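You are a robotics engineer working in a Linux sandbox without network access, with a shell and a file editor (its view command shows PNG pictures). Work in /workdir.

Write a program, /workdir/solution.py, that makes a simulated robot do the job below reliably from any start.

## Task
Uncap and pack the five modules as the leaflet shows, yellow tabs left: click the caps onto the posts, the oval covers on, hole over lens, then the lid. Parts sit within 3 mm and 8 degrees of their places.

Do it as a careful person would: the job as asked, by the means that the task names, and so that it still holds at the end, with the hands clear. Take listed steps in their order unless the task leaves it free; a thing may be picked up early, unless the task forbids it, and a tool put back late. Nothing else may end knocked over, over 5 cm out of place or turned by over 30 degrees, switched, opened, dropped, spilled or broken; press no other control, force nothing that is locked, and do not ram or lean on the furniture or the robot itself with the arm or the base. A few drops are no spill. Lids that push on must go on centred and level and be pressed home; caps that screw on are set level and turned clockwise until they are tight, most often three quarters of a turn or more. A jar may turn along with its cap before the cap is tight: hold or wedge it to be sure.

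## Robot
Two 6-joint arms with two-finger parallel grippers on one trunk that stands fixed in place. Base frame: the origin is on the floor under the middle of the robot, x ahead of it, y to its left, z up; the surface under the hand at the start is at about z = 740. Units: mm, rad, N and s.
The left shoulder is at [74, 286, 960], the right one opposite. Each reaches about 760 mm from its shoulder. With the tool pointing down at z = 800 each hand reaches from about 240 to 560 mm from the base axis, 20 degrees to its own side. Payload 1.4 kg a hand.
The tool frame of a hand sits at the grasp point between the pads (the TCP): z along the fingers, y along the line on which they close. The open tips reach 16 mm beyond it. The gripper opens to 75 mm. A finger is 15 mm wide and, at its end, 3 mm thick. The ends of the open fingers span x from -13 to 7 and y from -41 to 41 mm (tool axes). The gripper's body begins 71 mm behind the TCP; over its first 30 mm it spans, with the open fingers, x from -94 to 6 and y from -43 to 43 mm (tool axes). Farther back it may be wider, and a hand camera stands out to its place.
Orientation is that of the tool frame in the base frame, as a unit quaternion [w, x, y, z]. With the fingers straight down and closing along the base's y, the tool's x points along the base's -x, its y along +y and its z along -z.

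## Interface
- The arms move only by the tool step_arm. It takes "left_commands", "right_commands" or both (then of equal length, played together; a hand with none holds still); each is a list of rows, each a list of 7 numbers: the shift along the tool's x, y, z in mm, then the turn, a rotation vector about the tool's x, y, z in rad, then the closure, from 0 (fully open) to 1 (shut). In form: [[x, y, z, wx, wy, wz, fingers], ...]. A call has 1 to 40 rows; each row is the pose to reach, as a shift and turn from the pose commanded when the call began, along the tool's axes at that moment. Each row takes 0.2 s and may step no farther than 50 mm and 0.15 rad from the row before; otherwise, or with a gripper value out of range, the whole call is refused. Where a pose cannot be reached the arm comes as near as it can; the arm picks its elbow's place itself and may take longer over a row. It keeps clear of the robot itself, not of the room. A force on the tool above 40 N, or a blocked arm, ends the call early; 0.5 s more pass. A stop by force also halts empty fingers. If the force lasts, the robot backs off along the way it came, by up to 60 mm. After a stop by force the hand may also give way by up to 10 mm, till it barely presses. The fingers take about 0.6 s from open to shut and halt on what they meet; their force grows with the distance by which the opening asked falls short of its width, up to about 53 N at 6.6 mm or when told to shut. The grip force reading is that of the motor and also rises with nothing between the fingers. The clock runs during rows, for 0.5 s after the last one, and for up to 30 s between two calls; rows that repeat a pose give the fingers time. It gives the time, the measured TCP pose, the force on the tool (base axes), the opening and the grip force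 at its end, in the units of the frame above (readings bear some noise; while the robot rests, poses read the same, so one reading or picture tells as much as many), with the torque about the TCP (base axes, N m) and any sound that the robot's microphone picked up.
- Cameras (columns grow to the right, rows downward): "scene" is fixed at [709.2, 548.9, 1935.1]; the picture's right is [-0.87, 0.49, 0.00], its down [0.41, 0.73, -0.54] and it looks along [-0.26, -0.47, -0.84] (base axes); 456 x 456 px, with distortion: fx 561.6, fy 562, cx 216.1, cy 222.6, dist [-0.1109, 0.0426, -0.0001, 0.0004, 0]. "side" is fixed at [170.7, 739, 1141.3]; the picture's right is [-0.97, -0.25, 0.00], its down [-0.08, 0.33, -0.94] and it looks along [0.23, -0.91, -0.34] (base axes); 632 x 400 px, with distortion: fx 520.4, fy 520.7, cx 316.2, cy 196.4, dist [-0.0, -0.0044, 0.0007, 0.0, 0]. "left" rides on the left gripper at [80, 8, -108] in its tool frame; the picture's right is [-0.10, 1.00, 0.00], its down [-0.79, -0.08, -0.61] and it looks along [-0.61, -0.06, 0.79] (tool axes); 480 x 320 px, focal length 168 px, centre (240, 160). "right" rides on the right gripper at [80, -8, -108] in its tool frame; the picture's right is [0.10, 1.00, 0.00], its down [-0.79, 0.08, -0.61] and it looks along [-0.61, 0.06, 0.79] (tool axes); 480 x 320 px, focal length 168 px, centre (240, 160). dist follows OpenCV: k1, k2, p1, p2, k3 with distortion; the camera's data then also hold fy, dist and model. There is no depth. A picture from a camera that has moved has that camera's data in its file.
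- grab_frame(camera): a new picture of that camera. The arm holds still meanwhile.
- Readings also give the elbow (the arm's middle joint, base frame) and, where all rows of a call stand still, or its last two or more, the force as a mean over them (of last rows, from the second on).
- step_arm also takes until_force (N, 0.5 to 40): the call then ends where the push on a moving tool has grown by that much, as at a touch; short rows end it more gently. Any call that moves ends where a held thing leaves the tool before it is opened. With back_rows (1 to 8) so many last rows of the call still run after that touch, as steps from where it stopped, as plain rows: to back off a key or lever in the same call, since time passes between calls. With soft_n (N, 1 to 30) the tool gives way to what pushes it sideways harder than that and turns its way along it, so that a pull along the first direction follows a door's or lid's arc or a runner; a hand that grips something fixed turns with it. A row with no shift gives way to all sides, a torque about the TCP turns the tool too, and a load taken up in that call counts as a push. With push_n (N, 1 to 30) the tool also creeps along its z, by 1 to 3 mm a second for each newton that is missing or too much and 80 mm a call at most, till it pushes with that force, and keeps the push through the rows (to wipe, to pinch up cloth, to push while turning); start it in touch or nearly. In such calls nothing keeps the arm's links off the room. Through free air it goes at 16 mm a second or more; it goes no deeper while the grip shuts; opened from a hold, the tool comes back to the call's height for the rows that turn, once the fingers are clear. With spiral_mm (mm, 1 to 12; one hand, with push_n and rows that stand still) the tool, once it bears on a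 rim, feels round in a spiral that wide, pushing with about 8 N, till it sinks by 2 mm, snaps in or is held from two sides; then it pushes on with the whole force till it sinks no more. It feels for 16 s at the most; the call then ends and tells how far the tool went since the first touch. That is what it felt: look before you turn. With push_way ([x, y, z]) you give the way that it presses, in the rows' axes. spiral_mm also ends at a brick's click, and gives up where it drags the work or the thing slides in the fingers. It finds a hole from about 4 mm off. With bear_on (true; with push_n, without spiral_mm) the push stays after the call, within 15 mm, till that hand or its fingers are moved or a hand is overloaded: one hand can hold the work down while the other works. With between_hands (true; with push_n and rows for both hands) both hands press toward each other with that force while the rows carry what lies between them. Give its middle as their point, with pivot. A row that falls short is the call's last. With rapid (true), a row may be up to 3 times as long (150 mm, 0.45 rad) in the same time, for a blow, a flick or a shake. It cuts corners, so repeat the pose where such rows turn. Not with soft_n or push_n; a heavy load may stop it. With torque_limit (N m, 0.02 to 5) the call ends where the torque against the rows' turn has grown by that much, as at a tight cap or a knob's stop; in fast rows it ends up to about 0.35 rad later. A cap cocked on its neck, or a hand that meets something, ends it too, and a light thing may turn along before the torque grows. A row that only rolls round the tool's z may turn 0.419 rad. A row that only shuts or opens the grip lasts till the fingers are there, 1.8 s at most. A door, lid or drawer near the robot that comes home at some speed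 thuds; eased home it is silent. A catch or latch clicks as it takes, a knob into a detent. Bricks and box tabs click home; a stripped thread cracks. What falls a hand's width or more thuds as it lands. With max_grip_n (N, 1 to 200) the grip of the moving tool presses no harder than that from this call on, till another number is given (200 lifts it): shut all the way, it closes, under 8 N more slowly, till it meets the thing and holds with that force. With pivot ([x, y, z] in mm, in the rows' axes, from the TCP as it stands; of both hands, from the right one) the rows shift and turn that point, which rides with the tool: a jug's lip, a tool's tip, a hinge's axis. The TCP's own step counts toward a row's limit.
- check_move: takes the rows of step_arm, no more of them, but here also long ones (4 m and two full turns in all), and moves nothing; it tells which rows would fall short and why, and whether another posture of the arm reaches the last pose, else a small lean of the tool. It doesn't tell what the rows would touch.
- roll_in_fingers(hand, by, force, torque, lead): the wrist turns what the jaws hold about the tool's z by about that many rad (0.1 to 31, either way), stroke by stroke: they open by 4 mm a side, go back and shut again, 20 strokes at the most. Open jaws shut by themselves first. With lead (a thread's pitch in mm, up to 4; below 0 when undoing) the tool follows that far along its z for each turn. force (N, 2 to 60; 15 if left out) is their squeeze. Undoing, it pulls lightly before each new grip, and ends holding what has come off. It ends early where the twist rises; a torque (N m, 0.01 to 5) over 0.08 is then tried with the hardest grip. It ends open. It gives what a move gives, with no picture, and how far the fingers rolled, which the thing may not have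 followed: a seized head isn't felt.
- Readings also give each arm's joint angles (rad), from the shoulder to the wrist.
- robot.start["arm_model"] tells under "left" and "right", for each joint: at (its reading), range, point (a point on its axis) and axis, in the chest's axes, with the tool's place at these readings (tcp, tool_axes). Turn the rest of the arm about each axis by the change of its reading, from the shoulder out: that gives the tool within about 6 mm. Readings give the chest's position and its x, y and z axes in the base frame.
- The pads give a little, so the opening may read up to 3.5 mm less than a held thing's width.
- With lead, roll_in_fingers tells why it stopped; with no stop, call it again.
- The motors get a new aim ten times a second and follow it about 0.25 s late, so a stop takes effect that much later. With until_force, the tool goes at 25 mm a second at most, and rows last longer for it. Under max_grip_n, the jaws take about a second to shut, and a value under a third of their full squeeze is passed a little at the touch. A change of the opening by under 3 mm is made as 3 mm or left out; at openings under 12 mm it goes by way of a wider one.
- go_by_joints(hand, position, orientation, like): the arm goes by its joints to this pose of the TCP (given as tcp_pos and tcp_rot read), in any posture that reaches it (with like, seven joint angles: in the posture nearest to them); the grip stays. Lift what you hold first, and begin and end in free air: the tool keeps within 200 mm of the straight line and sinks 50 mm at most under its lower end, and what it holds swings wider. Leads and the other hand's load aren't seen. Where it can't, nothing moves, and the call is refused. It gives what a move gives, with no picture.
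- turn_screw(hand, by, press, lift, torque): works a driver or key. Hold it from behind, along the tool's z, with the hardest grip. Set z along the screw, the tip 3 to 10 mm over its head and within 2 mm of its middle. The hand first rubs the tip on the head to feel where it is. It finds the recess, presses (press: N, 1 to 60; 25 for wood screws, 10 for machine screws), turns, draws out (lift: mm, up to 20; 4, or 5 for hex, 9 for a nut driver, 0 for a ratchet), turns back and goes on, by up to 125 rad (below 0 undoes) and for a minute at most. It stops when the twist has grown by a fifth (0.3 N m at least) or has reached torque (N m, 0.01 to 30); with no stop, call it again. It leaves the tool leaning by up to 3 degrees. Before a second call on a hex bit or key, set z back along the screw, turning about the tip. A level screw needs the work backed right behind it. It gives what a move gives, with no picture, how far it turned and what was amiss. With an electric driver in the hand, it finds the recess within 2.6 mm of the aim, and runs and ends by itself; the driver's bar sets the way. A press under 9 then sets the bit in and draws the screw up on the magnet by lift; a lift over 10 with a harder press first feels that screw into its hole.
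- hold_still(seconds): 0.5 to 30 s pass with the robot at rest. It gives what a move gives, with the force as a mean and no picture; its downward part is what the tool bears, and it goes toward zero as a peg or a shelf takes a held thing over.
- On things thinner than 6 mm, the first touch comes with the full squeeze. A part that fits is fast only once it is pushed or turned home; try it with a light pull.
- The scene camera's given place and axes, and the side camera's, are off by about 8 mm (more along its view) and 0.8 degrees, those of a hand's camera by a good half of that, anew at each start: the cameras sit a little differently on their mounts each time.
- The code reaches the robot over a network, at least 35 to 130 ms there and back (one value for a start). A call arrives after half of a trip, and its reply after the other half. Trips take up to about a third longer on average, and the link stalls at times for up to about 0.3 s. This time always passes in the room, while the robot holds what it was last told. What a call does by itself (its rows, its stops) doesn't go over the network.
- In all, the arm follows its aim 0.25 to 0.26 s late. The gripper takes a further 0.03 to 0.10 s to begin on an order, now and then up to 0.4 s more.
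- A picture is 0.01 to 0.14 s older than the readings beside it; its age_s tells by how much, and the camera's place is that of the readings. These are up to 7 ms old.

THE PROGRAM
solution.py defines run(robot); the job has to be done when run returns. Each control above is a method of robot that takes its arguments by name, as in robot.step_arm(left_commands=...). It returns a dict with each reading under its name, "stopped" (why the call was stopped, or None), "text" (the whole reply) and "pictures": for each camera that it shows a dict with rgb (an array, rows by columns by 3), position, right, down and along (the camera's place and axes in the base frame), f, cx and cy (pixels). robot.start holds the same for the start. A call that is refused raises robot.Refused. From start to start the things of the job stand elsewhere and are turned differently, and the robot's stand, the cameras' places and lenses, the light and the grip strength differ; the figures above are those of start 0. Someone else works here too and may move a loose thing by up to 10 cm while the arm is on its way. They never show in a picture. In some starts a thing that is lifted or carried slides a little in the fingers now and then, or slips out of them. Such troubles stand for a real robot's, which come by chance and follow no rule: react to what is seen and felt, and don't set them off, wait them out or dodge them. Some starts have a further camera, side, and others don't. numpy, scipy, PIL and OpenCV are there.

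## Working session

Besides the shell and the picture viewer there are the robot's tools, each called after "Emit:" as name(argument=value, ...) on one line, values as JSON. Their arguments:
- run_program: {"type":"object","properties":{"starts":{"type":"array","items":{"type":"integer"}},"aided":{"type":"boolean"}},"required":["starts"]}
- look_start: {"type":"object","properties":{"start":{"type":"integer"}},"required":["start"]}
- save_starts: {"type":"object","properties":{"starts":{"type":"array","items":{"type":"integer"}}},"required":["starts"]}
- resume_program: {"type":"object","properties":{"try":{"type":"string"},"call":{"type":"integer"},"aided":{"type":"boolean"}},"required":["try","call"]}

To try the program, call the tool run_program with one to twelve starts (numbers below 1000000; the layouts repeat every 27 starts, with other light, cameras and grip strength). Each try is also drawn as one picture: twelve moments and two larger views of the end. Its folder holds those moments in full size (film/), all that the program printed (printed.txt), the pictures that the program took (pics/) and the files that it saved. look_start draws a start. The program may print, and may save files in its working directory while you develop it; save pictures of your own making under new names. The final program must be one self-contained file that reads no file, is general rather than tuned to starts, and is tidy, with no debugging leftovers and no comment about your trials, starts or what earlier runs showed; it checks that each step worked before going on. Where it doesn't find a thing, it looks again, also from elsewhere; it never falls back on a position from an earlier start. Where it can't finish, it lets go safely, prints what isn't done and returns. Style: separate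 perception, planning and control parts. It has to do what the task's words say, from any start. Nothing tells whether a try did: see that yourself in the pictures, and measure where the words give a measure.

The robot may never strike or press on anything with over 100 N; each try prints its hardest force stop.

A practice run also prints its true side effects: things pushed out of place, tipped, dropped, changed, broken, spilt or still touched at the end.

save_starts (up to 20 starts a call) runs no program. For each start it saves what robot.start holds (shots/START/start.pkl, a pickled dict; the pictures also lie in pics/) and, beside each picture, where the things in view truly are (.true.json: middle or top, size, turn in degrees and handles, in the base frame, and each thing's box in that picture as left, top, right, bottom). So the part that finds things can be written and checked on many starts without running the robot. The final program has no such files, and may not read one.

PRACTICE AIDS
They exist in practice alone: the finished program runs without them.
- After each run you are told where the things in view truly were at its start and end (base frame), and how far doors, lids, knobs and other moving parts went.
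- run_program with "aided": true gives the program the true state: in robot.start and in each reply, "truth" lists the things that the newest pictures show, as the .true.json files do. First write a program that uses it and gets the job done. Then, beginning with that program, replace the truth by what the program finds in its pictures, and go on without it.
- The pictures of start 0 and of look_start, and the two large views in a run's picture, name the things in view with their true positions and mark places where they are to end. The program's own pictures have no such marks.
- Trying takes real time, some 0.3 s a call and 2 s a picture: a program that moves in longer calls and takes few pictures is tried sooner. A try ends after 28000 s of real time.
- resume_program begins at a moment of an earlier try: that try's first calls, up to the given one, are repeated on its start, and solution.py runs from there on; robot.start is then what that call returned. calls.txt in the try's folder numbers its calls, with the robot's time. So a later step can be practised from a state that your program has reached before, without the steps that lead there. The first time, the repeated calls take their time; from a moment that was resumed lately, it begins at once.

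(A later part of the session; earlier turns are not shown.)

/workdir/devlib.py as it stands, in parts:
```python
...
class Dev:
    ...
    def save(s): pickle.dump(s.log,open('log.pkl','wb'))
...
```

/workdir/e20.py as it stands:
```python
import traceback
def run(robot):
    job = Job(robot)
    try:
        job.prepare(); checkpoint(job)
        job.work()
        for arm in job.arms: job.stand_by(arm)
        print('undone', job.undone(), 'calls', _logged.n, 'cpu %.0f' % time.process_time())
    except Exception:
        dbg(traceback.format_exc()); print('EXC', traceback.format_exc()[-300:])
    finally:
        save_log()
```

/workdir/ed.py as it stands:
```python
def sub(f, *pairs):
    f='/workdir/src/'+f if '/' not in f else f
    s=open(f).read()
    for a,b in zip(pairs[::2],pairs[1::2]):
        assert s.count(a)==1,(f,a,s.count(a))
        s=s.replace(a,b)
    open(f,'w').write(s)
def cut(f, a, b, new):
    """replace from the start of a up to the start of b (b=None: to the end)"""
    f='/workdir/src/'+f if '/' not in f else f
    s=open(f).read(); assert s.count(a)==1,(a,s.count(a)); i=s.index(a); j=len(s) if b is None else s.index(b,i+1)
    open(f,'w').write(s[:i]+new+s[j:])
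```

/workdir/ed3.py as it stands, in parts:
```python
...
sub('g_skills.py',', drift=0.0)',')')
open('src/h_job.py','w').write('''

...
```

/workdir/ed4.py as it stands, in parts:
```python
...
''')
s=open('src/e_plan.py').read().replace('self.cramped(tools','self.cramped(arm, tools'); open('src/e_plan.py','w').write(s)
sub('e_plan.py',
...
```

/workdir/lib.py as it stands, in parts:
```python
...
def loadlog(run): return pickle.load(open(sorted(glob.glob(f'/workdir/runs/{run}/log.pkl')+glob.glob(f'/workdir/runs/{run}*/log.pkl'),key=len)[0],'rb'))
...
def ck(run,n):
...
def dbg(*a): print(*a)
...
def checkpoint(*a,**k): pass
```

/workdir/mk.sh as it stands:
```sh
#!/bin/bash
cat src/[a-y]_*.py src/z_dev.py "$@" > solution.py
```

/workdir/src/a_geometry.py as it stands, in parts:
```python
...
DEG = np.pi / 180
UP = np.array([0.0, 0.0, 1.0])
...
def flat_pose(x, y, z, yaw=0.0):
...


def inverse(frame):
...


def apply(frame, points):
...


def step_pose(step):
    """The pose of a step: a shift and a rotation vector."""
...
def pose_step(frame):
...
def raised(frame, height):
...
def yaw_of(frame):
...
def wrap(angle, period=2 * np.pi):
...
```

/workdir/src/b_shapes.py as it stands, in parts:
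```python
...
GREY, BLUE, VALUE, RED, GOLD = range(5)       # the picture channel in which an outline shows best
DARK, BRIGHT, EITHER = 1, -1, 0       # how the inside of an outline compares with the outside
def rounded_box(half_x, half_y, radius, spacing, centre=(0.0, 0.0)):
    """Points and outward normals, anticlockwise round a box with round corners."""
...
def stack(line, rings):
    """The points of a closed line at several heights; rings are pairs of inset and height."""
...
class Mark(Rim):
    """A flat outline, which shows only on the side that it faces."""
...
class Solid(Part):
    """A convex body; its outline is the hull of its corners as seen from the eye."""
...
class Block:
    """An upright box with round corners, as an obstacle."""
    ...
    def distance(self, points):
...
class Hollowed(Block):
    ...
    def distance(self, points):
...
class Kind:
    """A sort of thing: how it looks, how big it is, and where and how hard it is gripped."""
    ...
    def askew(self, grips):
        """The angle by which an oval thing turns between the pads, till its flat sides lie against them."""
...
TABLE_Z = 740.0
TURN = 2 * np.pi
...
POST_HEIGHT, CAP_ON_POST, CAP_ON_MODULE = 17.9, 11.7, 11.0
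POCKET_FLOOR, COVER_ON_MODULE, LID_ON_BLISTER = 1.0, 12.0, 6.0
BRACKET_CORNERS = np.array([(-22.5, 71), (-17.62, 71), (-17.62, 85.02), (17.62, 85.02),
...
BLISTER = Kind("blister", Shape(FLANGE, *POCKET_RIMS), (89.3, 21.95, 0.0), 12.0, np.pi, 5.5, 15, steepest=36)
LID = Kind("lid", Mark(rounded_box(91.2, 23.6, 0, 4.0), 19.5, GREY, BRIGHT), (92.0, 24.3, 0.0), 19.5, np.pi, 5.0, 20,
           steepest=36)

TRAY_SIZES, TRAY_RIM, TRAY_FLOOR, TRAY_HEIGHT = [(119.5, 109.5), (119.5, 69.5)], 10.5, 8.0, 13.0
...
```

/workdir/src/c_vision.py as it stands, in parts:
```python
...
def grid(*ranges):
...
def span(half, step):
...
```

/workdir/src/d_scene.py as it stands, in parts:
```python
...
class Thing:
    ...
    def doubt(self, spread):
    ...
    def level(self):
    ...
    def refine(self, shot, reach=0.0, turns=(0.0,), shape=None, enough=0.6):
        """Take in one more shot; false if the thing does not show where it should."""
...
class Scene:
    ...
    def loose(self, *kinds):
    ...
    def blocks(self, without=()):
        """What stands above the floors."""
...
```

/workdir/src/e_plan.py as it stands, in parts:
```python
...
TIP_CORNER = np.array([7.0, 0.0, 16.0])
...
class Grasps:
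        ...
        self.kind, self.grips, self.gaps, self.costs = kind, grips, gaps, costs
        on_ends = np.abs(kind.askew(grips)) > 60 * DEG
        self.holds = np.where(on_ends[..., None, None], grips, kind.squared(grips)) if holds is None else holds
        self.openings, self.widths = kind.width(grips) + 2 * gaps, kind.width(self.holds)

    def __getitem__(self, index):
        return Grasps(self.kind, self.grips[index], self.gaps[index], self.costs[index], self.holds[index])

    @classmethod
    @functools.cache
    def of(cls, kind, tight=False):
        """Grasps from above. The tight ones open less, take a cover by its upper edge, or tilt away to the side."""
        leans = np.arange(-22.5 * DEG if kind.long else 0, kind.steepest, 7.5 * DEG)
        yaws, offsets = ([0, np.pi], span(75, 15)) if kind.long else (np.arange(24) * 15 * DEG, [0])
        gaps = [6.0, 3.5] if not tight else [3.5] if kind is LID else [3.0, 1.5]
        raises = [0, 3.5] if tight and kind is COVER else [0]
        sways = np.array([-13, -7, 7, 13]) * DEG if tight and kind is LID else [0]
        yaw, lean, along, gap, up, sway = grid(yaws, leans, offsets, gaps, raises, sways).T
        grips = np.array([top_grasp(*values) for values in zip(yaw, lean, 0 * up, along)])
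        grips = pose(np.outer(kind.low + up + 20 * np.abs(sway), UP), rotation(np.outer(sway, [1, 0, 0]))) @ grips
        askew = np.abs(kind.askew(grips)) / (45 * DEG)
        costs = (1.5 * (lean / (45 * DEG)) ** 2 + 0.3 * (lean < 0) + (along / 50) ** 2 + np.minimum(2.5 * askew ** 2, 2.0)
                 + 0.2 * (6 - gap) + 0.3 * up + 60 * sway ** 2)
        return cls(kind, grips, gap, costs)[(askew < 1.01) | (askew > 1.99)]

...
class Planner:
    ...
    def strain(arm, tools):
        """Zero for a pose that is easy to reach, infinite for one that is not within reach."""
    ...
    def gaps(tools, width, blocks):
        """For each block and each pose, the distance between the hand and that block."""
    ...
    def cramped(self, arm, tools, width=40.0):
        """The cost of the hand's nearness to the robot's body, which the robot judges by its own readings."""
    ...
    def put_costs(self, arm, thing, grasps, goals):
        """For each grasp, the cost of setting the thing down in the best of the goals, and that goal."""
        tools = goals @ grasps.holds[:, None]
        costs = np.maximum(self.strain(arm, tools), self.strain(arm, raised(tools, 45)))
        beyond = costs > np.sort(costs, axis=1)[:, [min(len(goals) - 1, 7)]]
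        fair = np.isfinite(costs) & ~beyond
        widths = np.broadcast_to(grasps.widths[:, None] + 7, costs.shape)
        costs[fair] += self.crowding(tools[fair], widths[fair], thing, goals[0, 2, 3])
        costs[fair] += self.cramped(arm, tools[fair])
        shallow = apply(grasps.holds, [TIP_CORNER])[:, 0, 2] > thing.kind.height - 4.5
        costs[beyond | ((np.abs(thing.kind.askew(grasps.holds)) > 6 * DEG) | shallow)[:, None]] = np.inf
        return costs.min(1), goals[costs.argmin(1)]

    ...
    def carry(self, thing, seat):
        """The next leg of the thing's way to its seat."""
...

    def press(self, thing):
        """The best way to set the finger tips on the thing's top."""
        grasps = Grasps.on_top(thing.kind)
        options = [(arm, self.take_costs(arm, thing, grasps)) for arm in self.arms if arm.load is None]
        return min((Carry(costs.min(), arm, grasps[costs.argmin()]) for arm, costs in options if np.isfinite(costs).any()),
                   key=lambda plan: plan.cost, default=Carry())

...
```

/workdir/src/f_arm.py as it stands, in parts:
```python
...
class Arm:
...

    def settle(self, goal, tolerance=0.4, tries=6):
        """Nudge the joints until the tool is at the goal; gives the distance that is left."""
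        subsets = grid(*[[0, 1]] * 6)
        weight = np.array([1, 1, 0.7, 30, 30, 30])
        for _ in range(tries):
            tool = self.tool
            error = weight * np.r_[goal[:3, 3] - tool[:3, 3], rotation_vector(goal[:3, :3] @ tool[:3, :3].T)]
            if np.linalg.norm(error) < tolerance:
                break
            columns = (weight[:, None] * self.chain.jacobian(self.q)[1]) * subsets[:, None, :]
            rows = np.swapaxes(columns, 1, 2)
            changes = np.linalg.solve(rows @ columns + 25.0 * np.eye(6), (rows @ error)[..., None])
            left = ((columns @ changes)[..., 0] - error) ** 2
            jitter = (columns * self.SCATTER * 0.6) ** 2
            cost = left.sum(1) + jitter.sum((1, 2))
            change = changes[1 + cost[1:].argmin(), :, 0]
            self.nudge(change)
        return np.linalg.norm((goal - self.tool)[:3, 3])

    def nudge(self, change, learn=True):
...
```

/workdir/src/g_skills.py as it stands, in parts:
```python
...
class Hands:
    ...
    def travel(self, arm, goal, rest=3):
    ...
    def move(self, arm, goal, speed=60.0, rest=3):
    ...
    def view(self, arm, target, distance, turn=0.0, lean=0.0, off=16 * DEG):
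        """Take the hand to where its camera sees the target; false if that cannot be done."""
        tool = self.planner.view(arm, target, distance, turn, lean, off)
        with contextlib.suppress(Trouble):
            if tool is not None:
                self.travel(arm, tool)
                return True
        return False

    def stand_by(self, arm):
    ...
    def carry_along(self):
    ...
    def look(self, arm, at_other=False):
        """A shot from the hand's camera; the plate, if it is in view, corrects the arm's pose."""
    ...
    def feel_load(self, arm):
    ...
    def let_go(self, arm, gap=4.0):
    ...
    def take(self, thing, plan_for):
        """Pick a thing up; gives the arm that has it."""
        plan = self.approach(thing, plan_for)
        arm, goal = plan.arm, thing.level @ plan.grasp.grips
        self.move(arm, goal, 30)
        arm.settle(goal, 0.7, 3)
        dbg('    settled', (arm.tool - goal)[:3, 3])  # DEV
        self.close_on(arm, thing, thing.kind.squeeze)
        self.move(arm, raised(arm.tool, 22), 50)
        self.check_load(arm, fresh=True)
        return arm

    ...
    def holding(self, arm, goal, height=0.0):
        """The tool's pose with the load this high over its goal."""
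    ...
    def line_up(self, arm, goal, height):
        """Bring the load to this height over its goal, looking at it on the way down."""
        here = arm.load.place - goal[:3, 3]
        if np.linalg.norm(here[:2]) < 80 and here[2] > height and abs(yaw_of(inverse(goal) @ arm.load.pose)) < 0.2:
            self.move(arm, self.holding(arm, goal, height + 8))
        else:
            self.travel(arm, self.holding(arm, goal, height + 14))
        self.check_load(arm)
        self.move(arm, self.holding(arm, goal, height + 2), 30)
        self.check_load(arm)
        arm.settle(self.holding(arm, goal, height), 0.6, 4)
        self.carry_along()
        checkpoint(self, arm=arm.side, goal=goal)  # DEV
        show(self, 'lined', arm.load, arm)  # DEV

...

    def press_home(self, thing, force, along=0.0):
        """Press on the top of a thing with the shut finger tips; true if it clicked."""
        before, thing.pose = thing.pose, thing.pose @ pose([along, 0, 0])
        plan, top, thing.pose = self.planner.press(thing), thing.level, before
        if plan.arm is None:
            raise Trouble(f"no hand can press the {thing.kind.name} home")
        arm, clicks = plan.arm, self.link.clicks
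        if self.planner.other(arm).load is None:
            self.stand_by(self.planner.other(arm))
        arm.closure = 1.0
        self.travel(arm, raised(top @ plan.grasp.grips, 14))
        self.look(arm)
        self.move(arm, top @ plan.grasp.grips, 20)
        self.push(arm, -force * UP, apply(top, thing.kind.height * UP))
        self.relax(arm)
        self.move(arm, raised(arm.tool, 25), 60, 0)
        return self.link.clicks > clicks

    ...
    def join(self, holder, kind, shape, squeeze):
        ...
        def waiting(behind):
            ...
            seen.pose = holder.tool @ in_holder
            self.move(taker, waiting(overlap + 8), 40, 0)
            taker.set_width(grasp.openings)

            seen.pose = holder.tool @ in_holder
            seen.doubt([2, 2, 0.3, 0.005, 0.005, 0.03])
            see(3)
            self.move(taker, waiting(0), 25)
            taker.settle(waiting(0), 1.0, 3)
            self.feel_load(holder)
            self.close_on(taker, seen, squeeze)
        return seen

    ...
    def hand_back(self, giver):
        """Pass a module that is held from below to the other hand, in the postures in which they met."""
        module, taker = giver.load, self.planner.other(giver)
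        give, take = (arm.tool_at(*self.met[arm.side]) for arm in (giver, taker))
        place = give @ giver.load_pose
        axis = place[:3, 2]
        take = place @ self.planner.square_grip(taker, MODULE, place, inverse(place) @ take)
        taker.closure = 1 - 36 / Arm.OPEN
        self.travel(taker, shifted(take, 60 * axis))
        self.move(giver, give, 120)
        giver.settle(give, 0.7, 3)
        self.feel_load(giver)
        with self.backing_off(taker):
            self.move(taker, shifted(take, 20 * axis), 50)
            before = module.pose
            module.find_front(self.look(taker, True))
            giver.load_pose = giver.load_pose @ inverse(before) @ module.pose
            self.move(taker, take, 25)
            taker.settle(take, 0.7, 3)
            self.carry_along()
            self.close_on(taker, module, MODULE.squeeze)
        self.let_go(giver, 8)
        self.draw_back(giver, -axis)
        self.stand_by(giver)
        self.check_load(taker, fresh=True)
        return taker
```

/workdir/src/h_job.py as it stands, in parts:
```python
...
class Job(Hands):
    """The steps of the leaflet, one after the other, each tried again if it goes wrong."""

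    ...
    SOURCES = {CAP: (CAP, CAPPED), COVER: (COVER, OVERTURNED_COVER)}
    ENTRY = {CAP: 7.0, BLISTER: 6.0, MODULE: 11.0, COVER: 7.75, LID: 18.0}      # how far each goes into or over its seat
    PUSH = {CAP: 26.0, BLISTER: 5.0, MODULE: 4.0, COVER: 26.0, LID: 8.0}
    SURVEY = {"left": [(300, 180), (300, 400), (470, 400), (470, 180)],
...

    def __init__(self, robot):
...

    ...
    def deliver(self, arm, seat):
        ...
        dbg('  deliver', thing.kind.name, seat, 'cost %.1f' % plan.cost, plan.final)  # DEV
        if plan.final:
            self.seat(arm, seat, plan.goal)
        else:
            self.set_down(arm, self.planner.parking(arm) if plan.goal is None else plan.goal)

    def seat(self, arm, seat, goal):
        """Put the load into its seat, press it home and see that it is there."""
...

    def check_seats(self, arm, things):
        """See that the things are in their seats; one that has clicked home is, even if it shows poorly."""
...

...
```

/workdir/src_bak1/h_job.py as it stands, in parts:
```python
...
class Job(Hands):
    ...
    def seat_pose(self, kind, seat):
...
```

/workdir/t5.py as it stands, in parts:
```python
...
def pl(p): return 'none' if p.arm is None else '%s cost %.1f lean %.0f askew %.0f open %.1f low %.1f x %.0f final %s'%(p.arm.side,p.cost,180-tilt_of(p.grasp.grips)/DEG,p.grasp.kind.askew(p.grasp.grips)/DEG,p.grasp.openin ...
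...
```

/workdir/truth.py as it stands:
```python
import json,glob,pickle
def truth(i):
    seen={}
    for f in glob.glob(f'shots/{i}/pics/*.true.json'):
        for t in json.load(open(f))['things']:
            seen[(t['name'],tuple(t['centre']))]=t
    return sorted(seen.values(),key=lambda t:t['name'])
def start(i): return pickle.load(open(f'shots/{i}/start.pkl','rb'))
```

View /workdir/v/a.png

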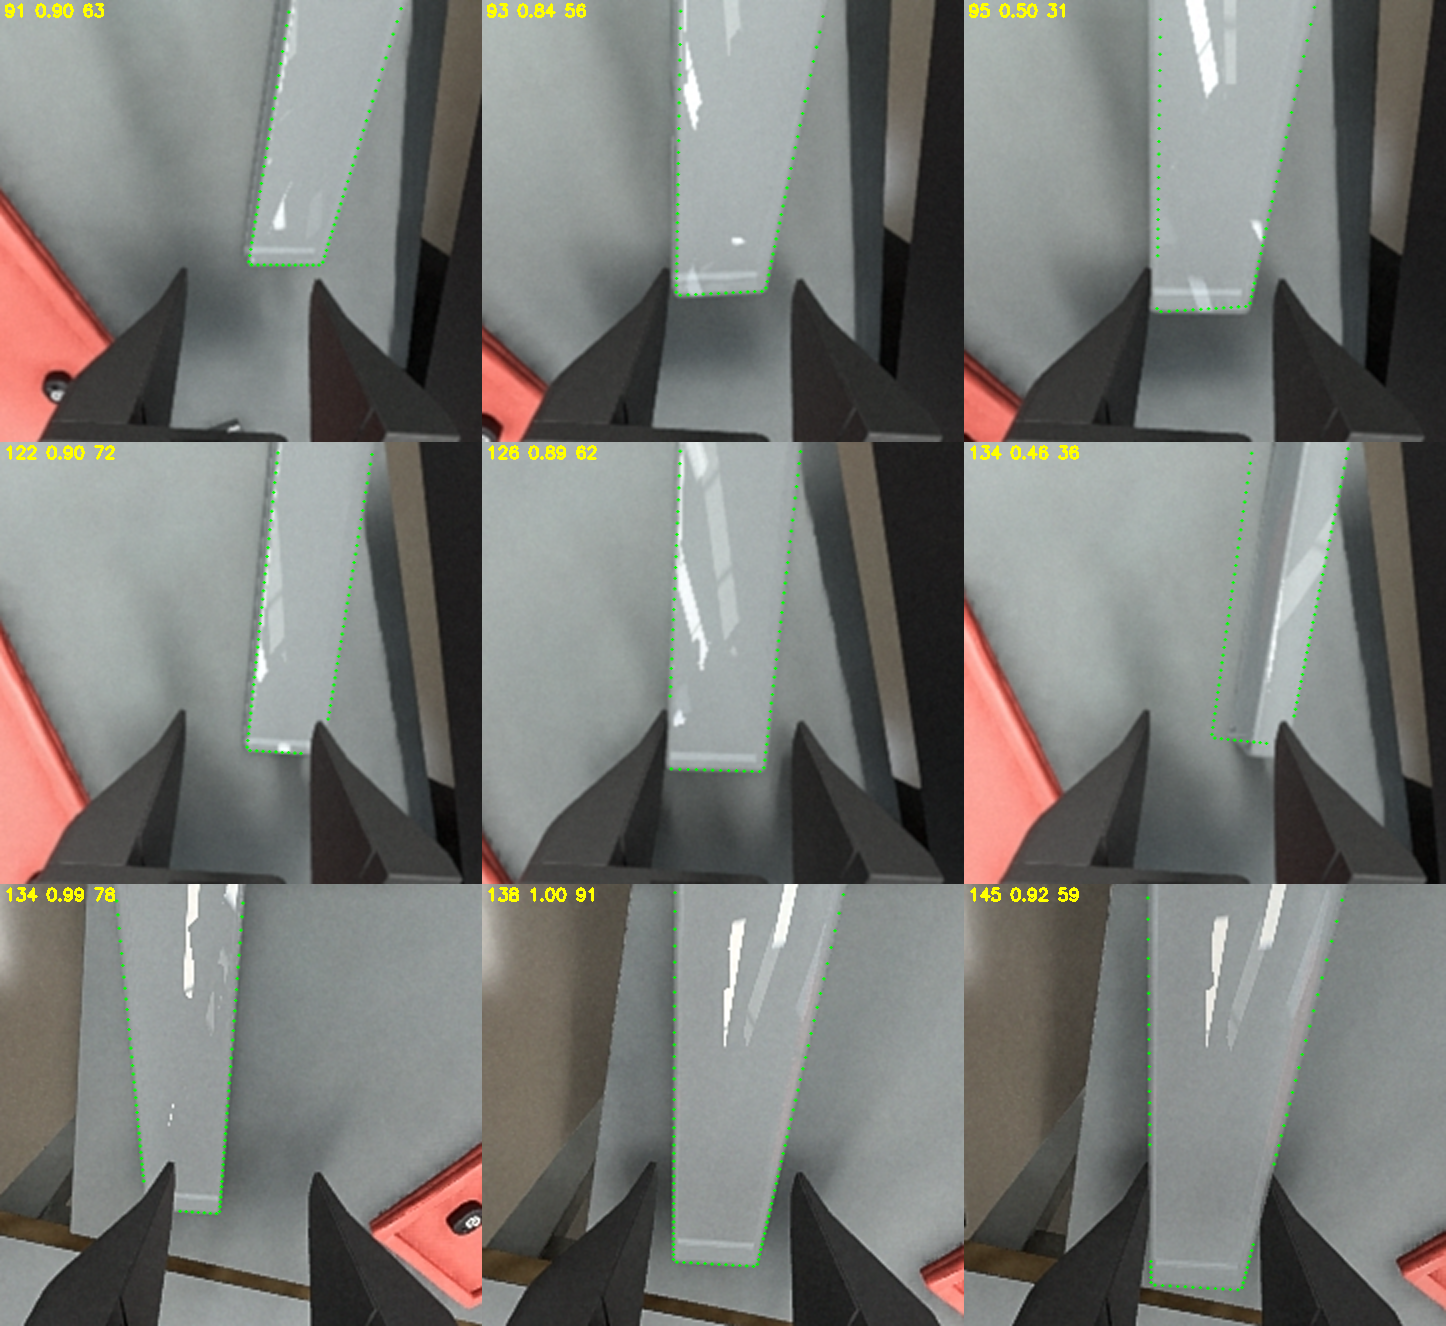

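```bash
cd /workdir; cat > nd.py <<'E'
from lib import *
import sys
def nd(run,a,b,side='right'):
    L={e['n']:e for e in loadlog(run)}
    for n in range(a,b+1):
        e,p=L[n]['arms'][side],L[n-1]['arms'][side]
        print(n,L[n]['name'][:4],'tool',e['tool'][:3,3].round(1),'daim',((e['aim']-p['aim'])*1e3).round().astype(int),'dq',((e['q']-p['q'])*1e3).round().astype(int),'lead',((e['aim']-e['q'])*1e3).round().astype(int),L[n]['reply'].get(side+'_force'))
if __name__=='__main__': nd(sys.argv[1],int(sys.argv[2]),int(sys.argv[3]),*sys.argv[4:])
E
python nd.py 036_start24 127 131; python nd.py 036_start2 85 89;  python nd.py 036_start2 150 156
```

```text
127 step tool [ 231.7 -313.9  762.6] daim [0 0 0 0 0 0] dq [ -2  83   2 -87   9 -14] lead [ -2 -50   5  36 -22  21] [0.6, 1.7, 6.5]
128 step tool [ 231.7 -313.4  762.3] daim [ -1  74   6 -80   2 -26] dq [ 6  1  0 -2  0  9] lead [-10  23  11 -42 -21 -15] [1.7, 1.1, 6.6]
129 step tool [ 231.5 -313.1  762. ] daim [21  7 -1 -9  9 30] dq [10  6  0 -3  9 14] lead [  1  25   9 -48 -21   2] [0.5, -0.4, 7.1]
130 step tool [ 231.6 -314.1  761.8] daim [ 3  6  0 -5  0  4] dq [-11  -2   1  -1  -1  -9] lead [ 15  33   8 -51 -19  15] [-0.1, 3.8, 9.1]
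131 step tool [ 238.  -314.7  759.5] daim [-24 -12   0  -3 -18 -36] dq [ -4   0  -1 -26  12 -16] lead [ -6  21   9 -27 -49  -5] [1.1, 0.5, 5.2]
85 step tool [ 353.  -273.2  762.1] daim [0 0 0 0 0 0] dq [ -3  39  -2 -42  -1   2] lead [ -9 -15   4  28 -21 -15] [-2.6, -0.1, 1.5]
86 step tool [ 352.9 -273.2  762.2] daim [  3  35 -23 -44   6   3] dq [ 0 -2  0  0  0  7] lead [ -6  23 -19 -16 -15 -19] [0.6, 1.3, -2.4]
87 step tool [ 353.8 -273.   763.9] daim [  1 -54   7   0   3  39] dq [ 0 -7  0  0  0  7] lead [ -5 -25 -12 -15 -12  13] [1.3, 0.8, -1.5]
88 step tool [ 350.5 -273.7  762.5] daim [ 0 -2  0  0  0  8] dq [  0   0  10   0   0 -14] lead [ -4 -26 -23 -15 -12  35] [2.1, 1.2, -1.6]
89 step tool [ 350.6 -273.8  762.5] daim [  0   7  30   0   0 -49] dq [ 0  0  0  0  0 -2] lead [ -4 -20   8 -15 -12 -12] [1.7, 1.9, 0.0]
150 step tool [393.1  11.1 801.5] daim [0 0 0 0 0 0] dq [ -6  29  -2 -17   5  -5] lead [  6  -4 -20  40 -15 -11] [-4.8, -4.2, 1.5]
151 grab tool [393.1  11.1 801.5] daim [-14  32   4 -60  29   1] dq [0 0 0 0 0 0] lead [ -8  28 -15 -21  14 -10] None
152 step tool [392.6  10.1 796.6] daim [0 0 0 0 0 0] dq [ 0 12 -2 -2  2  0] lead [ -8  16 -14 -19  12 -10] [-4.5, -4.8, 0.3]
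153 step tool [393.3   9.6 796.8] daim [ 3 12 -9  5  9  0] dq [ 0 -1  0 -1  5  7] lead [ -5  28 -23 -13  16 -17] [-3.1, -3.9, 0.8]
154 step tool [395.8  12.  799.2] daim [  0 -11  -5   0   5  31] dq [  0   1 -12   1   0   1] lead [ -4  17 -15 -14  20  13] [-4.4, -4.0, 0.6]
155 step tool [391.6   7.8 794.3] daim [ 0 -1 -4  0 -7  3] dq [ 0 -2 24 -6  0  6] lead [ -5  17 -43  -8  13  10] [1.3, 2.4, 1.5]
156 step tool [394.3  10.8 780.8] daim [ 0  0 39  0  0  5] dq [  0  23  12 -47  -5 -13] lead [ -5  -6 -16  39  18  28] [0.4, 0.6, 2.4]
```

```bash
cd /workdir; cat > nd2.py <<'E'
from lib import *
import matplotlib; matplotlib.use('Agg')
E
python -c "import matplotlib" 2>&1 | tail -1; cat plot.py | head -20; cat > nd2.py <<'E'
from lib import *
import glob
D=[]
for run in sorted(glob.glob('runs/0[23]*/log.pkl')):
    try: L=pickle.load(open(run,'rb')); L[0]['arms']['left']['aim']
    except Exception: continue
    for p,e,nx in zip(L[:-2],L[1:-1],L[2:]):
        if e['name']!='step_arm' or e['reply']['stopped']: continue
        for side in ('left','right'):
            rows=e['args'].get(side+'_commands')
            if rows is None: continue
            f=np.linalg.norm(e['reply'][side+'_force'])
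            D.append(np.r_[len(rows),f,p['arms'][side]['q'],e['arms'][side]['q'],e['arms'][side]['aim'],nx['arms'][side]['aim'],int(run[5:8]),side=='right'])
D=np.array(D); np.save('nd.npy',D); print(D.shape)
n,f,q0,q1,a0,a1=D[:,0],D[:,1],D[:,2:8],D[:,8:14],D[:,14:20],D[:,20:26]
for j in range(6):
    for s in (1,-1):
        ask=s*(a1-q0)[:,j]*1e3; mv=s*(q1-q0)[:,j]*1e3; m=(n==2)&(f<7)&(s*(a1-a0)[:,j]>0.001)
        big=(n>4)&(f<7)&(mv>30)
        out='J%d %+d long: lead %.0f+-%.0f |'%(j+1,s,np.median((ask-mv)[big]),np.std((ask-mv)[big]))
        edges=np.percentile(ask[m&(ask>0)],[0,15,30,45,60,75,90,100])
        for lo,hi in zip(edges[:-1],edges[1:]):
            k=m&(ask>=lo)&(ask<=hi); out+=' %.0f:%.1f+-%.1f'%(ask[k].mean(),mv[k].mean(),mv[k].std())
        print(out,m.sum())
E
python nd2.py
```

```text
ModuleNotFoundError: No module named 'matplotlib'
import numpy as np,cv2
COL=[(200,0,0),(0,0,220),(0,150,0),(0,140,220),(160,0,160),(120,120,0),(0,0,0),(120,120,120)]
def plot(series,title='',w=450,h=300,dots=True,lines=True):
    im=np.full((h,w,3),255,np.uint8)
    X=np.concatenate([np.asarray(s[0],float) for s in series]);Y=np.concatenate([np.asarray(s[1],float) for s in series])
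    x0,x1,y0,y1=X.min(),X.max()+1e-9,Y.min(),Y.max()+1e-9
    f=lambda x,y:(int(45+(x-x0)/(x1-x0)*(w-55)),int(h-20-(y-y0)/(y1-y0)*(h-40)))
    for k in range(5):
        y=y0+(y1-y0)*k/4; cv2.line(im,f(x0,y),f(x1,y),(225,)*3); cv2.putText(im,'%.3g'%y,(0,f(x0,y)[1]+4),0,0.38,(0,0,0))
        x=x0+(x1-x0)*k/4; cv2.line(im,f(x,y0),f(x,y1),(225,)*3); cv2.putText(im,'%.4g'%x,(f(x,y0)[0]-18,h-5),0,0.38,(0,0,0))
    for k,s in enumerate(series):
        P=[f(x,y) for x,y in zip(s[0],s[1])]
        if lines: cv2.polylines(im,[np.array(P)],False,COL[k%8],1,cv2.LINE_AA)
        if dots:
            for p in P: cv2.circle(im,p,2,COL[k%8],-1)
    cv2.putText(im,title,(50,14),0,0.5,(0,0,0)); return im
(1233, 28)
J1 +1 long: lead 5+-4 | 9:2.1+-2.7 10:0.4+-0.3 11:3.3+-0.6 12:4.6+-2.1 14:6.6+-0.4 17:6.6+-0.2 18:10.3+-1.1 40
J1 -1 long: lead 5+-3 | 9:3.0+-2.3 9:3.0+-2.3 13:8.5+-1.6 14:9.1+-0.0 50:46.7+-0.0 52:48.3+-0.1 56:50.9+-0.0 36
J2 +1 long: lead 20+-6 | 27:4.8+-2.8 31:7.3+-5.4 32:5.4+-3.5 34:12.2+-6.1 37:16.4+-5.1 44:8.9+-6.3 64:14.5+-9.4 62
J2 -1 long: lead 25+-10 | 30:3.5+-2.1 35:7.3+-4.8 38:7.5+-3.1 40:15.2+-5.9 42:13.8+-5.9 43:16.1+-7.9 45:21.4+-1.4 78
J3 +1 long: lead 13+-6 | 16:2.3+-1.4 17:4.7+-3.9 19:8.3+-2.1 19:14.6+-9.2 21:5.3+-1.9 25:7.6+-0.5 42:27.0+-12.4 45
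J3 -1 long: lead 19+-10 | 20:1.9+-1.8 23:3.2+-3.3 24:4.0+-2.4 26:0.1+-0.0 30:8.0+-2.7 32:6.9+-5.0 35:6.8+-0.8 61
J4 +1 long: lead 20+-15 | 24:4.7+-5.8 26:7.2+-6.0 28:6.3+-3.7 30:13.9+-11.0 37:5.9+-4.2 42:8.9+-6.6 50:13.6+-13.2 93
J4 -1 long: lead 21+-10 | 25:2.5+-1.1 29:7.7+-6.4 30:8.1+-3.4 33:9.8+-4.0 40:14.3+-3.8 53:20.2+-9.7 88:25.6+-15.0 65
J5 +1 long: lead 14+-6 | 19:4.6+-3.5 21:5.2+-0.3 22:9.3+-1.9 23:5.5+-3.4 24:7.7+-2.5 26:8.1+-2.2 29:12.0+-0.1 58
J5 -1 long: lead 16+-7 | 20:3.7+-0.6 22:4.0+-1.3 22:3.7+-1.9 24:6.0+-2.1 25:6.8+-2.7 26:6.3+-1.4 86:66.6+-5.0 56
J6 +1 long: lead 13+-6 | 16:4.4+-4.0 17:5.7+-3.1 19:5.1+-3.2 21:7.5+-3.7 22:11.0+-3.3 25:9.5+-3.6 33:16.3+-5.5 76
J6 -1 long: lead 12+-7 | 16:2.8+-3.3 18:4.4+-2.3 19:5.1+-2.5 20:7.1+-4.8 22:9.0+-4.1 26:12.6+-3.2 52:39.3+-17.5 86
```

```bash
cd /workdir; python - <<'E'
from ed import *
sub('src/b_shapes.py','''LID = Kind("lid", Mark(rounded_box(91.2, 23.6, 0, 4.0), 19.5, GREY, BRIGHT), (92.0, 24.3, 0.0), 19.5, np.pi, 5.0, 20,
           steepest=36)
''','''LID = Kind("lid", Mark(rounded_box(91.5, 24.0, 0, 4.0), 19.2, GREY, BRIGHT), (92.0, 24.4, 0.0), 19.2, np.pi, 4.0, 20,
           steepest=36, seated=Mark(rounded_box(91.5, 24.0, 0, 4.0), 19.2, GREY, EITHER))
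LID_OVER_TRAY = Solid(stack(rounded_box(92.0, 24.5, 2.0, 1.5), [(1.9, 19.2), (0.6, 18.6), (0, 17.2), (0, 0)]), 160, RED)
''','POCKET_FLOOR, COVER_ON_MODULE, LID_ON_BLISTER = 1.0, 12.0, 6.0','POCKET_FLOOR, COVER_ON_MODULE, LID_ON_BLISTER = 1.0, 12.0, 5.5')
sub('src/e_plan.py','''        gaps = [6.0, 3.5] if not tight else [3.5] if kind is LID else [3.0, 1.5]
''','''        gaps = [6.0, 3.5] if not tight else [5.0] if kind is LID else [3.0, 1.5]
''','np.array([-13, -7, 7, 13]) * DEG','np.array([-11, -6, 6, 11]) * DEG','kind.low + up + 20 * np.abs(sway)','kind.low + up + 15 * np.abs(sway)','60 * sway ** 2','200 * sway ** 2',
'''        shallow = apply(grasps.holds, [TIP_CORNER])[:, 0, 2] > thing.kind.height - 4.5
        costs[beyond | ((np.abs(thing.kind.askew(grasps.holds)) > 6 * DEG) | shallow)[:, None]] = np.inf
''','''        costs[beyond | ~grasps.fit_to_seat(arm.mount)[:, None]] = np.inf
''','''    @classmethod
    @functools.cache''','''    def fit_to_seat(self, mount):
        """Whether the thing is held square and deep enough, and a lid so that the camera sees both its ends."""
        kind, holds = self.kind, self.holds
        fit = (np.abs(kind.askew(holds)) < 6 * DEG) & (apply(holds, [TIP_CORNER])[:, 0, 2] < kind.height - 4.5)
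        if kind is LID:
            ends = apply(inverse(holds @ mount), grid([-92, 92], [0], [kind.height]))
            fit &= (ends[..., 1] > -0.85 * ends[..., 2]).all(1) & (np.abs(holds[:, 0, 3]) < 45)
        return fit

    @classmethod
    @functools.cache''',
'''    def press(self, thing):''','''    def over_tray(self, arm):
        """A tool pose that holds the lid before the red of a tray, or None."""
        if not self.scene.trays:
            return None
        steps = step_pose(grid(span(40, 20), span(40, 20), [38], [0], [0], np.arange(0, TURN, 15 * DEG)))
        costs, tools = [], []
        for frame, half in self.scene.trays:
            tools.append(frame @ steps @ inverse(arm.load_pose))
            eye, ends = (tools[-1] @ arm.mount)[:, None, :3, 3], apply(frame @ steps, grid([-92, 92], [-25, 25], [19]))
            behind = eye + (ends - eye) * (eye[..., 2:] - TABLE_Z - TRAY_FLOOR) / (eye - ends)[..., 2:]
            outside = np.maximum(Block(frame, *half, 40).distance(behind + 8 * UP) + 15, 0)
            costs.append((outside * (100 / np.linalg.norm(ends - eye, axis=2)) ** 3).sum(1) / 10)
        costs, tools = np.concatenate(costs), np.concatenate(tools)
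        costs += self.strain(arm, tools) + self.cramped(arm, tools) + np.abs(wrap(yaw_of(inverse(arm.tool) @ tools))) / 4
        costs[self.gaps(tools, arm.width, self.scene.blocks([arm.load])).min(0) < 10] = np.inf
        return tools[costs.argmin()] if np.isfinite(costs.min()) else None

    def press(self, thing):''')
sub('src/f_arm.py','''    def settle(self, goal, tolerance=0.4, tries=6):
        """Nudge the joints until the tool is at the goal; gives the distance that is left."""
        subsets = grid(*[[0, 1]] * 6)
        weight = np.array([1, 1, 0.7, 30, 30, 30])
        for _ in range(tries):
''','''    def settle(self, goal, tolerance=0.7, tries=8, weight=(1, 1, 0.7, 20, 20, 15)):
        """Nudge the joints until the tool is at the goal; true if it was there already."""
        subsets, weight = grid(*[[0, 1]] * 6), np.array(weight)
        for attempt in range(tries):
''','''            if np.linalg.norm(error) < tolerance:
                break
            columns''','''            if np.linalg.norm(error) < tolerance * (1.25 if attempt == 0 else 1):
                return attempt == 0
            columns''','''        return np.linalg.norm((goal - self.tool)[:3, 3])
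''','''        return False
''')
sub('src/g_skills.py','arm.settle(goal, 0.7, 3)','arm.settle(goal, min(0.3 * plan.grasp.gaps + 0.2, 1.0))','arm.settle(self.holding(arm, goal, height), 0.6, 4)','arm.settle(self.holding(arm, goal, height))',
'taker.settle(waiting(0), 1.0, 3)','taker.settle(waiting(0), 1.0)','giver.settle(give, 0.7, 3)','giver.settle(give)','taker.settle(take, 0.7, 3)','taker.settle(take)',
'''    def press_home(''','''    def gauge_lid(self, arm):
        """See exactly how the clear lid sits in the fingers: it shows best before a red tray."""
        lid, tool = arm.load, self.planner.over_tray(arm)
        if tool is not None:
            self.travel(arm, tool)
            self.feel_load(arm)
            shot = self.look(arm)
            lid.doubt([3, 0.3, 2, 0.01, 0.02, 0.015])
            before = lid.pose  # DEV
            if lid.refine(shot, 4, shape=LID_OVER_TRAY, enough=0.4):
                arm.load_pose = inverse(arm.tool) @ lid.pose
            dbg('    gauged', pose_step(inverse(before) @ lid.pose) / [1, 1, 1, DEG, DEG, DEG], np.sqrt(np.diag(lid.covariance)))  # DEV

    def hover(self, arm, goal, height):
        """Hold the lid exactly over its seat, where there is but a millimetre of play."""
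        self.travel(arm, self.holding(arm, goal, height + 20))
        self.look(arm)
        self.move(arm, self.holding(arm, goal, height + 1), 20)
        for _ in range(5):
            self.look(arm)
            if arm.settle(self.holding(arm, goal, height), 0.45, 8, (1, 1, 0.3, 20, 20, 70)):
                break
        self.feel_load(arm)
        self.carry_along()
        dbg('    hovers', pose_step(inverse(goal) @ arm.load.pose) / [1, 1, 1, DEG, DEG, DEG])  # DEV
        checkpoint(self, arm=arm.side, goal=goal)  # DEV

    def press_home(''')
sub('src/h_job.py','LID: 18.0}','LID: 6.5}','LID: 8.0}','LID: 26.0}',
'''        if plan.final:
            self.seat(arm, seat, plan.goal)
''','''        if plan.final and thing.kind is LID:
            self.close_pack(arm, plan.goal)
        elif plan.final:
            self.seat(arm, seat, plan.goal)
''','''    def check_seats(''','''    def close_pack(self, arm, goal):
        """Let the lid slip over the blister by its own weight, and press it home only if it lies level."""
        lid = arm.load
        self.gauge_lid(arm)
        self.hover(arm, goal, self.ENTRY[LID] + 2.0)
        self.let_go(arm)
        lid.pose, lid.seat = goal, 0
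        self.look(arm)
        self.move(arm, raised(arm.tool, 30), 60, 0)
        self.check_seats(arm, [lid])
        checkpoint(self)  # DEV
        lid.home = self.press_home(lid, self.PUSH[LID])
        self.check_seats(arm, [lid])

    def check_seats(''')
E
grep -n "settle(" src/*.py | cut -c1-140; sed -n 91,100p src/a_geometry.py; cat > t6.py <<'E'
from t5 import *
j=ck('036_start2/',155) if 0 else pickle.load(open('runs/036_start2/ck155.pkl','rb'))[0]
t0=time.time(); T=j.planner.over_tray(j.right); print(T@j.right.load_pose, time.time()-t0,[f[:3,3] for f,h in j.scene.trays])
lid=j.right.load; j.right.load=None; lid.pose=flat_pose(242,-366,740,104*DEG); print(pl(j.planner.carry(lid,j.scene.seat_pose(LID,0))))
j=ck('034_start24',88); lid=j.scene.loose(LID)[0]; print(pl(j.planner.carry(lid,j.scene.seat_pose(LID,0))))
E
python t6.py; ./mk.sh e20.py
```

```text
src/f_arm.py:274:    def settle(self, goal, tolerance=0.7, tries=8, weight=(1, 1, 0.7, 20, 20, 15)):
src/g_skills.py:204:        arm.settle(goal, min(0.3 * plan.grasp.gaps + 0.2, 1.0))
src/g_skills.py:268:        arm.settle(self.holding(arm, goal, height))
src/g_skills.py:311:            if arm.settle(self.holding(arm, goal, height), 0.45, 8, (1, 1, 0.3, 20, 20, 70)):
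src/g_skills.py:382:            taker.settle(waiting(0), 1.0)
src/g_skills.py:420:        giver.settle(give)
src/g_skills.py:428:            taker.settle(take)
def yaw_of(frame):
    return np.arctan2(frame[1, 0] - frame[0, 1], frame[0, 0] + frame[1, 1])


def tilt_of(frame):
    return np.arccos(np.clip(frame[2, 2], -1, 1))


def wrap(angle, period=2 * np.pi):
    return (angle + period / 2) % period - period / 2Traceback (most recent call last):
  File "/workdir/t6.py", line 3, in <module>
    t0=time.time(); T=j.planner.over_tray(j.right); print(T@j.right.load_pose, time.time()-t0,[f[:3,3] for f,h in j.scene.trays])
                      ~~~~~~~~~~~~~~~~~~~^^^^^^^^^
  File "/workdir/src/e_plan.py", line 308, in over_tray
    costs += self.strain(arm, tools) + self.cramped(arm, tools) + np.abs(wrap(yaw_of(inverse(arm.tool) @ tools))) / 4
             ~~~~~~~~~~~~~~~~~~~~~~~~~~~~~~~~~~~~~~~~~~~~~~~~~~~^~~~~~~~~~~~~~~~~~~~~~~~~~~~~~~~~~~~~~~~~~~~~~~~~~~~~
ValueError: operands could not be broadcast together with shapes (1200,) (4,) 
```

```bash
cd /workdir; python - <<'E'
from ed import *
sub('src/e_plan.py','np.abs(wrap(yaw_of(inverse(arm.tool) @ tools))) / 4','np.linalg.norm(tools[:, :3, 0] - arm.tool[:3, 0], axis=1) / 4')
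E
python t6.py; ./mk.sh e20.py
```

```text
[[  -0.1     1.      0.    498.14]
 [  -1.     -0.1    -0.   -326.98]
 [   0.      0.      1.    778.  ]
 [   0.      0.      0.      1.  ]] 0.45896196365356445 [array([479.03, 314.92, 740.  ]), array([ 509.87, -352.72,  740.  ])]
right cost 2.9 lean 15 askew 0 open 60.8 low 4.0 x 13 final True
right cost 6.7 lean 23 askew -0 open 58.5 low 5.6 x 77 final False
```

Emit:
run_program(starts=[0,5], aided=true)

```text
start 0: the program ran to its end; ended at 418 s after 216 calls; force stops 0; side effects: strip module is still touched; strip cap is still touched; picture: runs/038_start0/film.png
truly, at the start (base frame, mm): blister strip middle [306.0, -141.0, 746.0], turned -94.0 degrees; sample module middle [430.0, 254.0, 758.0], turned -49.0 degrees; sample module middle [436.0, 149.0, 758.0], turned -144.0 degrees; sample module middle [373.0, 195.0, 758.0], turned 26.0 degrees; sample module middle [308.0, 241.0, 758.0], turned -104.0 degrees; sample module middle [315.0, 134.0, 758.0], turned 76.0 degrees; round transport cap middle [430.0, 254.0, 765.0], turned -49.0 degrees; oval face cover middle [667.0, -348.0, 745.0], turned 122.0 degrees; round transport cap middle [436.0, 149.0, 765.0], turned -144.0 degrees; oval face cover middle [463.0, -329.0, 753.0], turned 175.0 degrees; round transport cap middle [373.0, 195.0, 765.0], turned 26.0 degrees; oval face cover middle [510.0, -434.0, 753.0], turned 150.0 degrees; round transport cap middle [308.0, 241.0, 765.0], turned -104.0 degrees; oval face cover middle [389.0, -461.0, 745.0], turned 115.0 degrees; round transport cap middle [315.0, 134.0, 765.0], turned 76.0 degrees; oval face cover middle [472.0, -480.0, 753.0], turned -41.0 degrees
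truly, at the end (base frame, mm): blister strip middle [396.0, -119.0, 758.0], turned -91.0 degrees; sample module middle [316.0, -141.0, 750.0], turned -58.0 degrees; sample module middle [359.0, -162.0, 872.0], turned -171.0 degrees; sample module middle [373.0, 195.0, 758.0], turned 26.0 degrees; sample module middle [308.0, 241.0, 758.0], turned -104.0 degrees; sample module middle [315.0, 134.0, 758.0], turned 76.0 degrees; round transport cap middle [470.0, -30.0, 767.0], turned 14.0 degrees; oval face cover middle [667.0, -348.0, 745.0], turned 122.0 degrees; round transport cap middle [316.0, -82.0, 795.0], turned 68.0 degrees; oval face cover middle [463.0, -329.0, 753.0], turned 175.0 degrees; round transport cap middle [373.0, 195.0, 765.0], turned 26.0 degrees; oval face cover middle [510.0, -434.0, 753.0], turned 150.0 degrees; round transport cap middle [308.0, 241.0, 765.0], turned -104.0 degrees; oval face cover middle [389.0, -461.0, 745.0], turned 115.0 degrees; round transport cap middle [315.0, 134.0, 765.0], turned 76.0 degrees; oval face cover middle [472.0, -480.0, 753.0], turned -41.0 degrees
EXC , in set_down
    self.travel(arm, self.holding(arm, goal, 14))
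    ~~~~~~~~~~~^^^^^^^^^^^^^^^^^^^^^^^^^^^^^^^^^^
  File "solution.py", line 1851, in travel
    raise Trouble(f"the {arm.side} hand did not get through: {reply['stopped']}")
sol.Trouble: the left hand did not get through: out of reach

start 5: the program ran to its end; ended at 2724 s after 1792 calls; force stops 0; side effects: none; picture: runs/038_start5/film.png
truly, at the start (base frame, mm): blister strip middle [356.0, -287.0, 746.0], turned -90.0 degrees; sample module middle [416.0, 344.0, 758.0], turned -50.0 degrees; sample module middle [420.0, 239.0, 758.0], turned -145.0 degrees; sample module middle [358.0, 286.0, 758.0], turned 25.0 degrees; sample module middle [294.0, 333.0, 758.0], turned -105.0 degrees; sample module middle [299.0, 226.0, 758.0], turned 75.0 degrees; round transport cap middle [416.0, 344.0, 765.0], turned -50.0 degrees; oval face cover middle [544.0, -48.0, 745.0], turned 6.0 degrees; round transport cap middle [420.0, 239.0, 765.0], turned -145.0 degrees; oval face cover middle [432.0, -285.0, 753.0], turned -1.0 degrees; round transport cap middle [358.0, 286.0, 765.0], turned 25.0 degrees; oval face cover middle [610.0, -281.0, 745.0], turned 162.0 degrees; round transport cap middle [294.0, 333.0, 765.0], turned -105.0 degrees; oval face cover middle [582.0, -379.0, 745.0], turned -127.0 degrees; round transport cap middle [299.0, 226.0, 765.0], turned 75.0 degrees; oval face cover middle [427.0, -385.0, 753.0], turned -151.0 degrees
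truly, at the end (base frame, mm): blister strip middle [394.0, -21.0, 756.0], turned -90.0 degrees; sample module middle [394.0, -20.0, 761.0], turned -89.0 degrees; sample module middle [394.0, 46.0, 761.0], turned -91.0 degrees; sample module middle [395.0, 13.0, 761.0], turned -101.0 degrees; sample module middle [393.0, -89.0, 761.0], turned -90.0 degrees; sample module middle [395.0, -55.0, 761.0], turned -91.0 degrees; round transport cap middle [470.0, -65.0, 767.0], turned 148.0 degrees; oval face cover middle [394.0, 46.0, 768.0], turned -90.0 degrees; round transport cap middle [470.0, 70.0, 767.0], turned 135.0 degrees; oval face cover middle [394.0, -20.0, 768.0], turned -87.0 degrees; round transport cap middle [470.0, 25.0, 767.0], turned -112.0 degrees; oval face cover middle [393.0, -89.0, 768.0], turned -90.0 degrees; round transport cap middle [470.0, -20.0, 767.0], turned -36.0 degrees; oval face cover middle [315.0, 99.0, 745.0], turned 40.0 degrees; round transport cap middle [470.0, -110.0, 767.0], turned -43.0 degrees; oval face cover middle [395.0, -55.0, 768.0], turned -91.0 degrees
undone ['1 modules in the pockets', '1 covers on the modules', 'the lid on the blister'] calls 1792 cpu 270
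```

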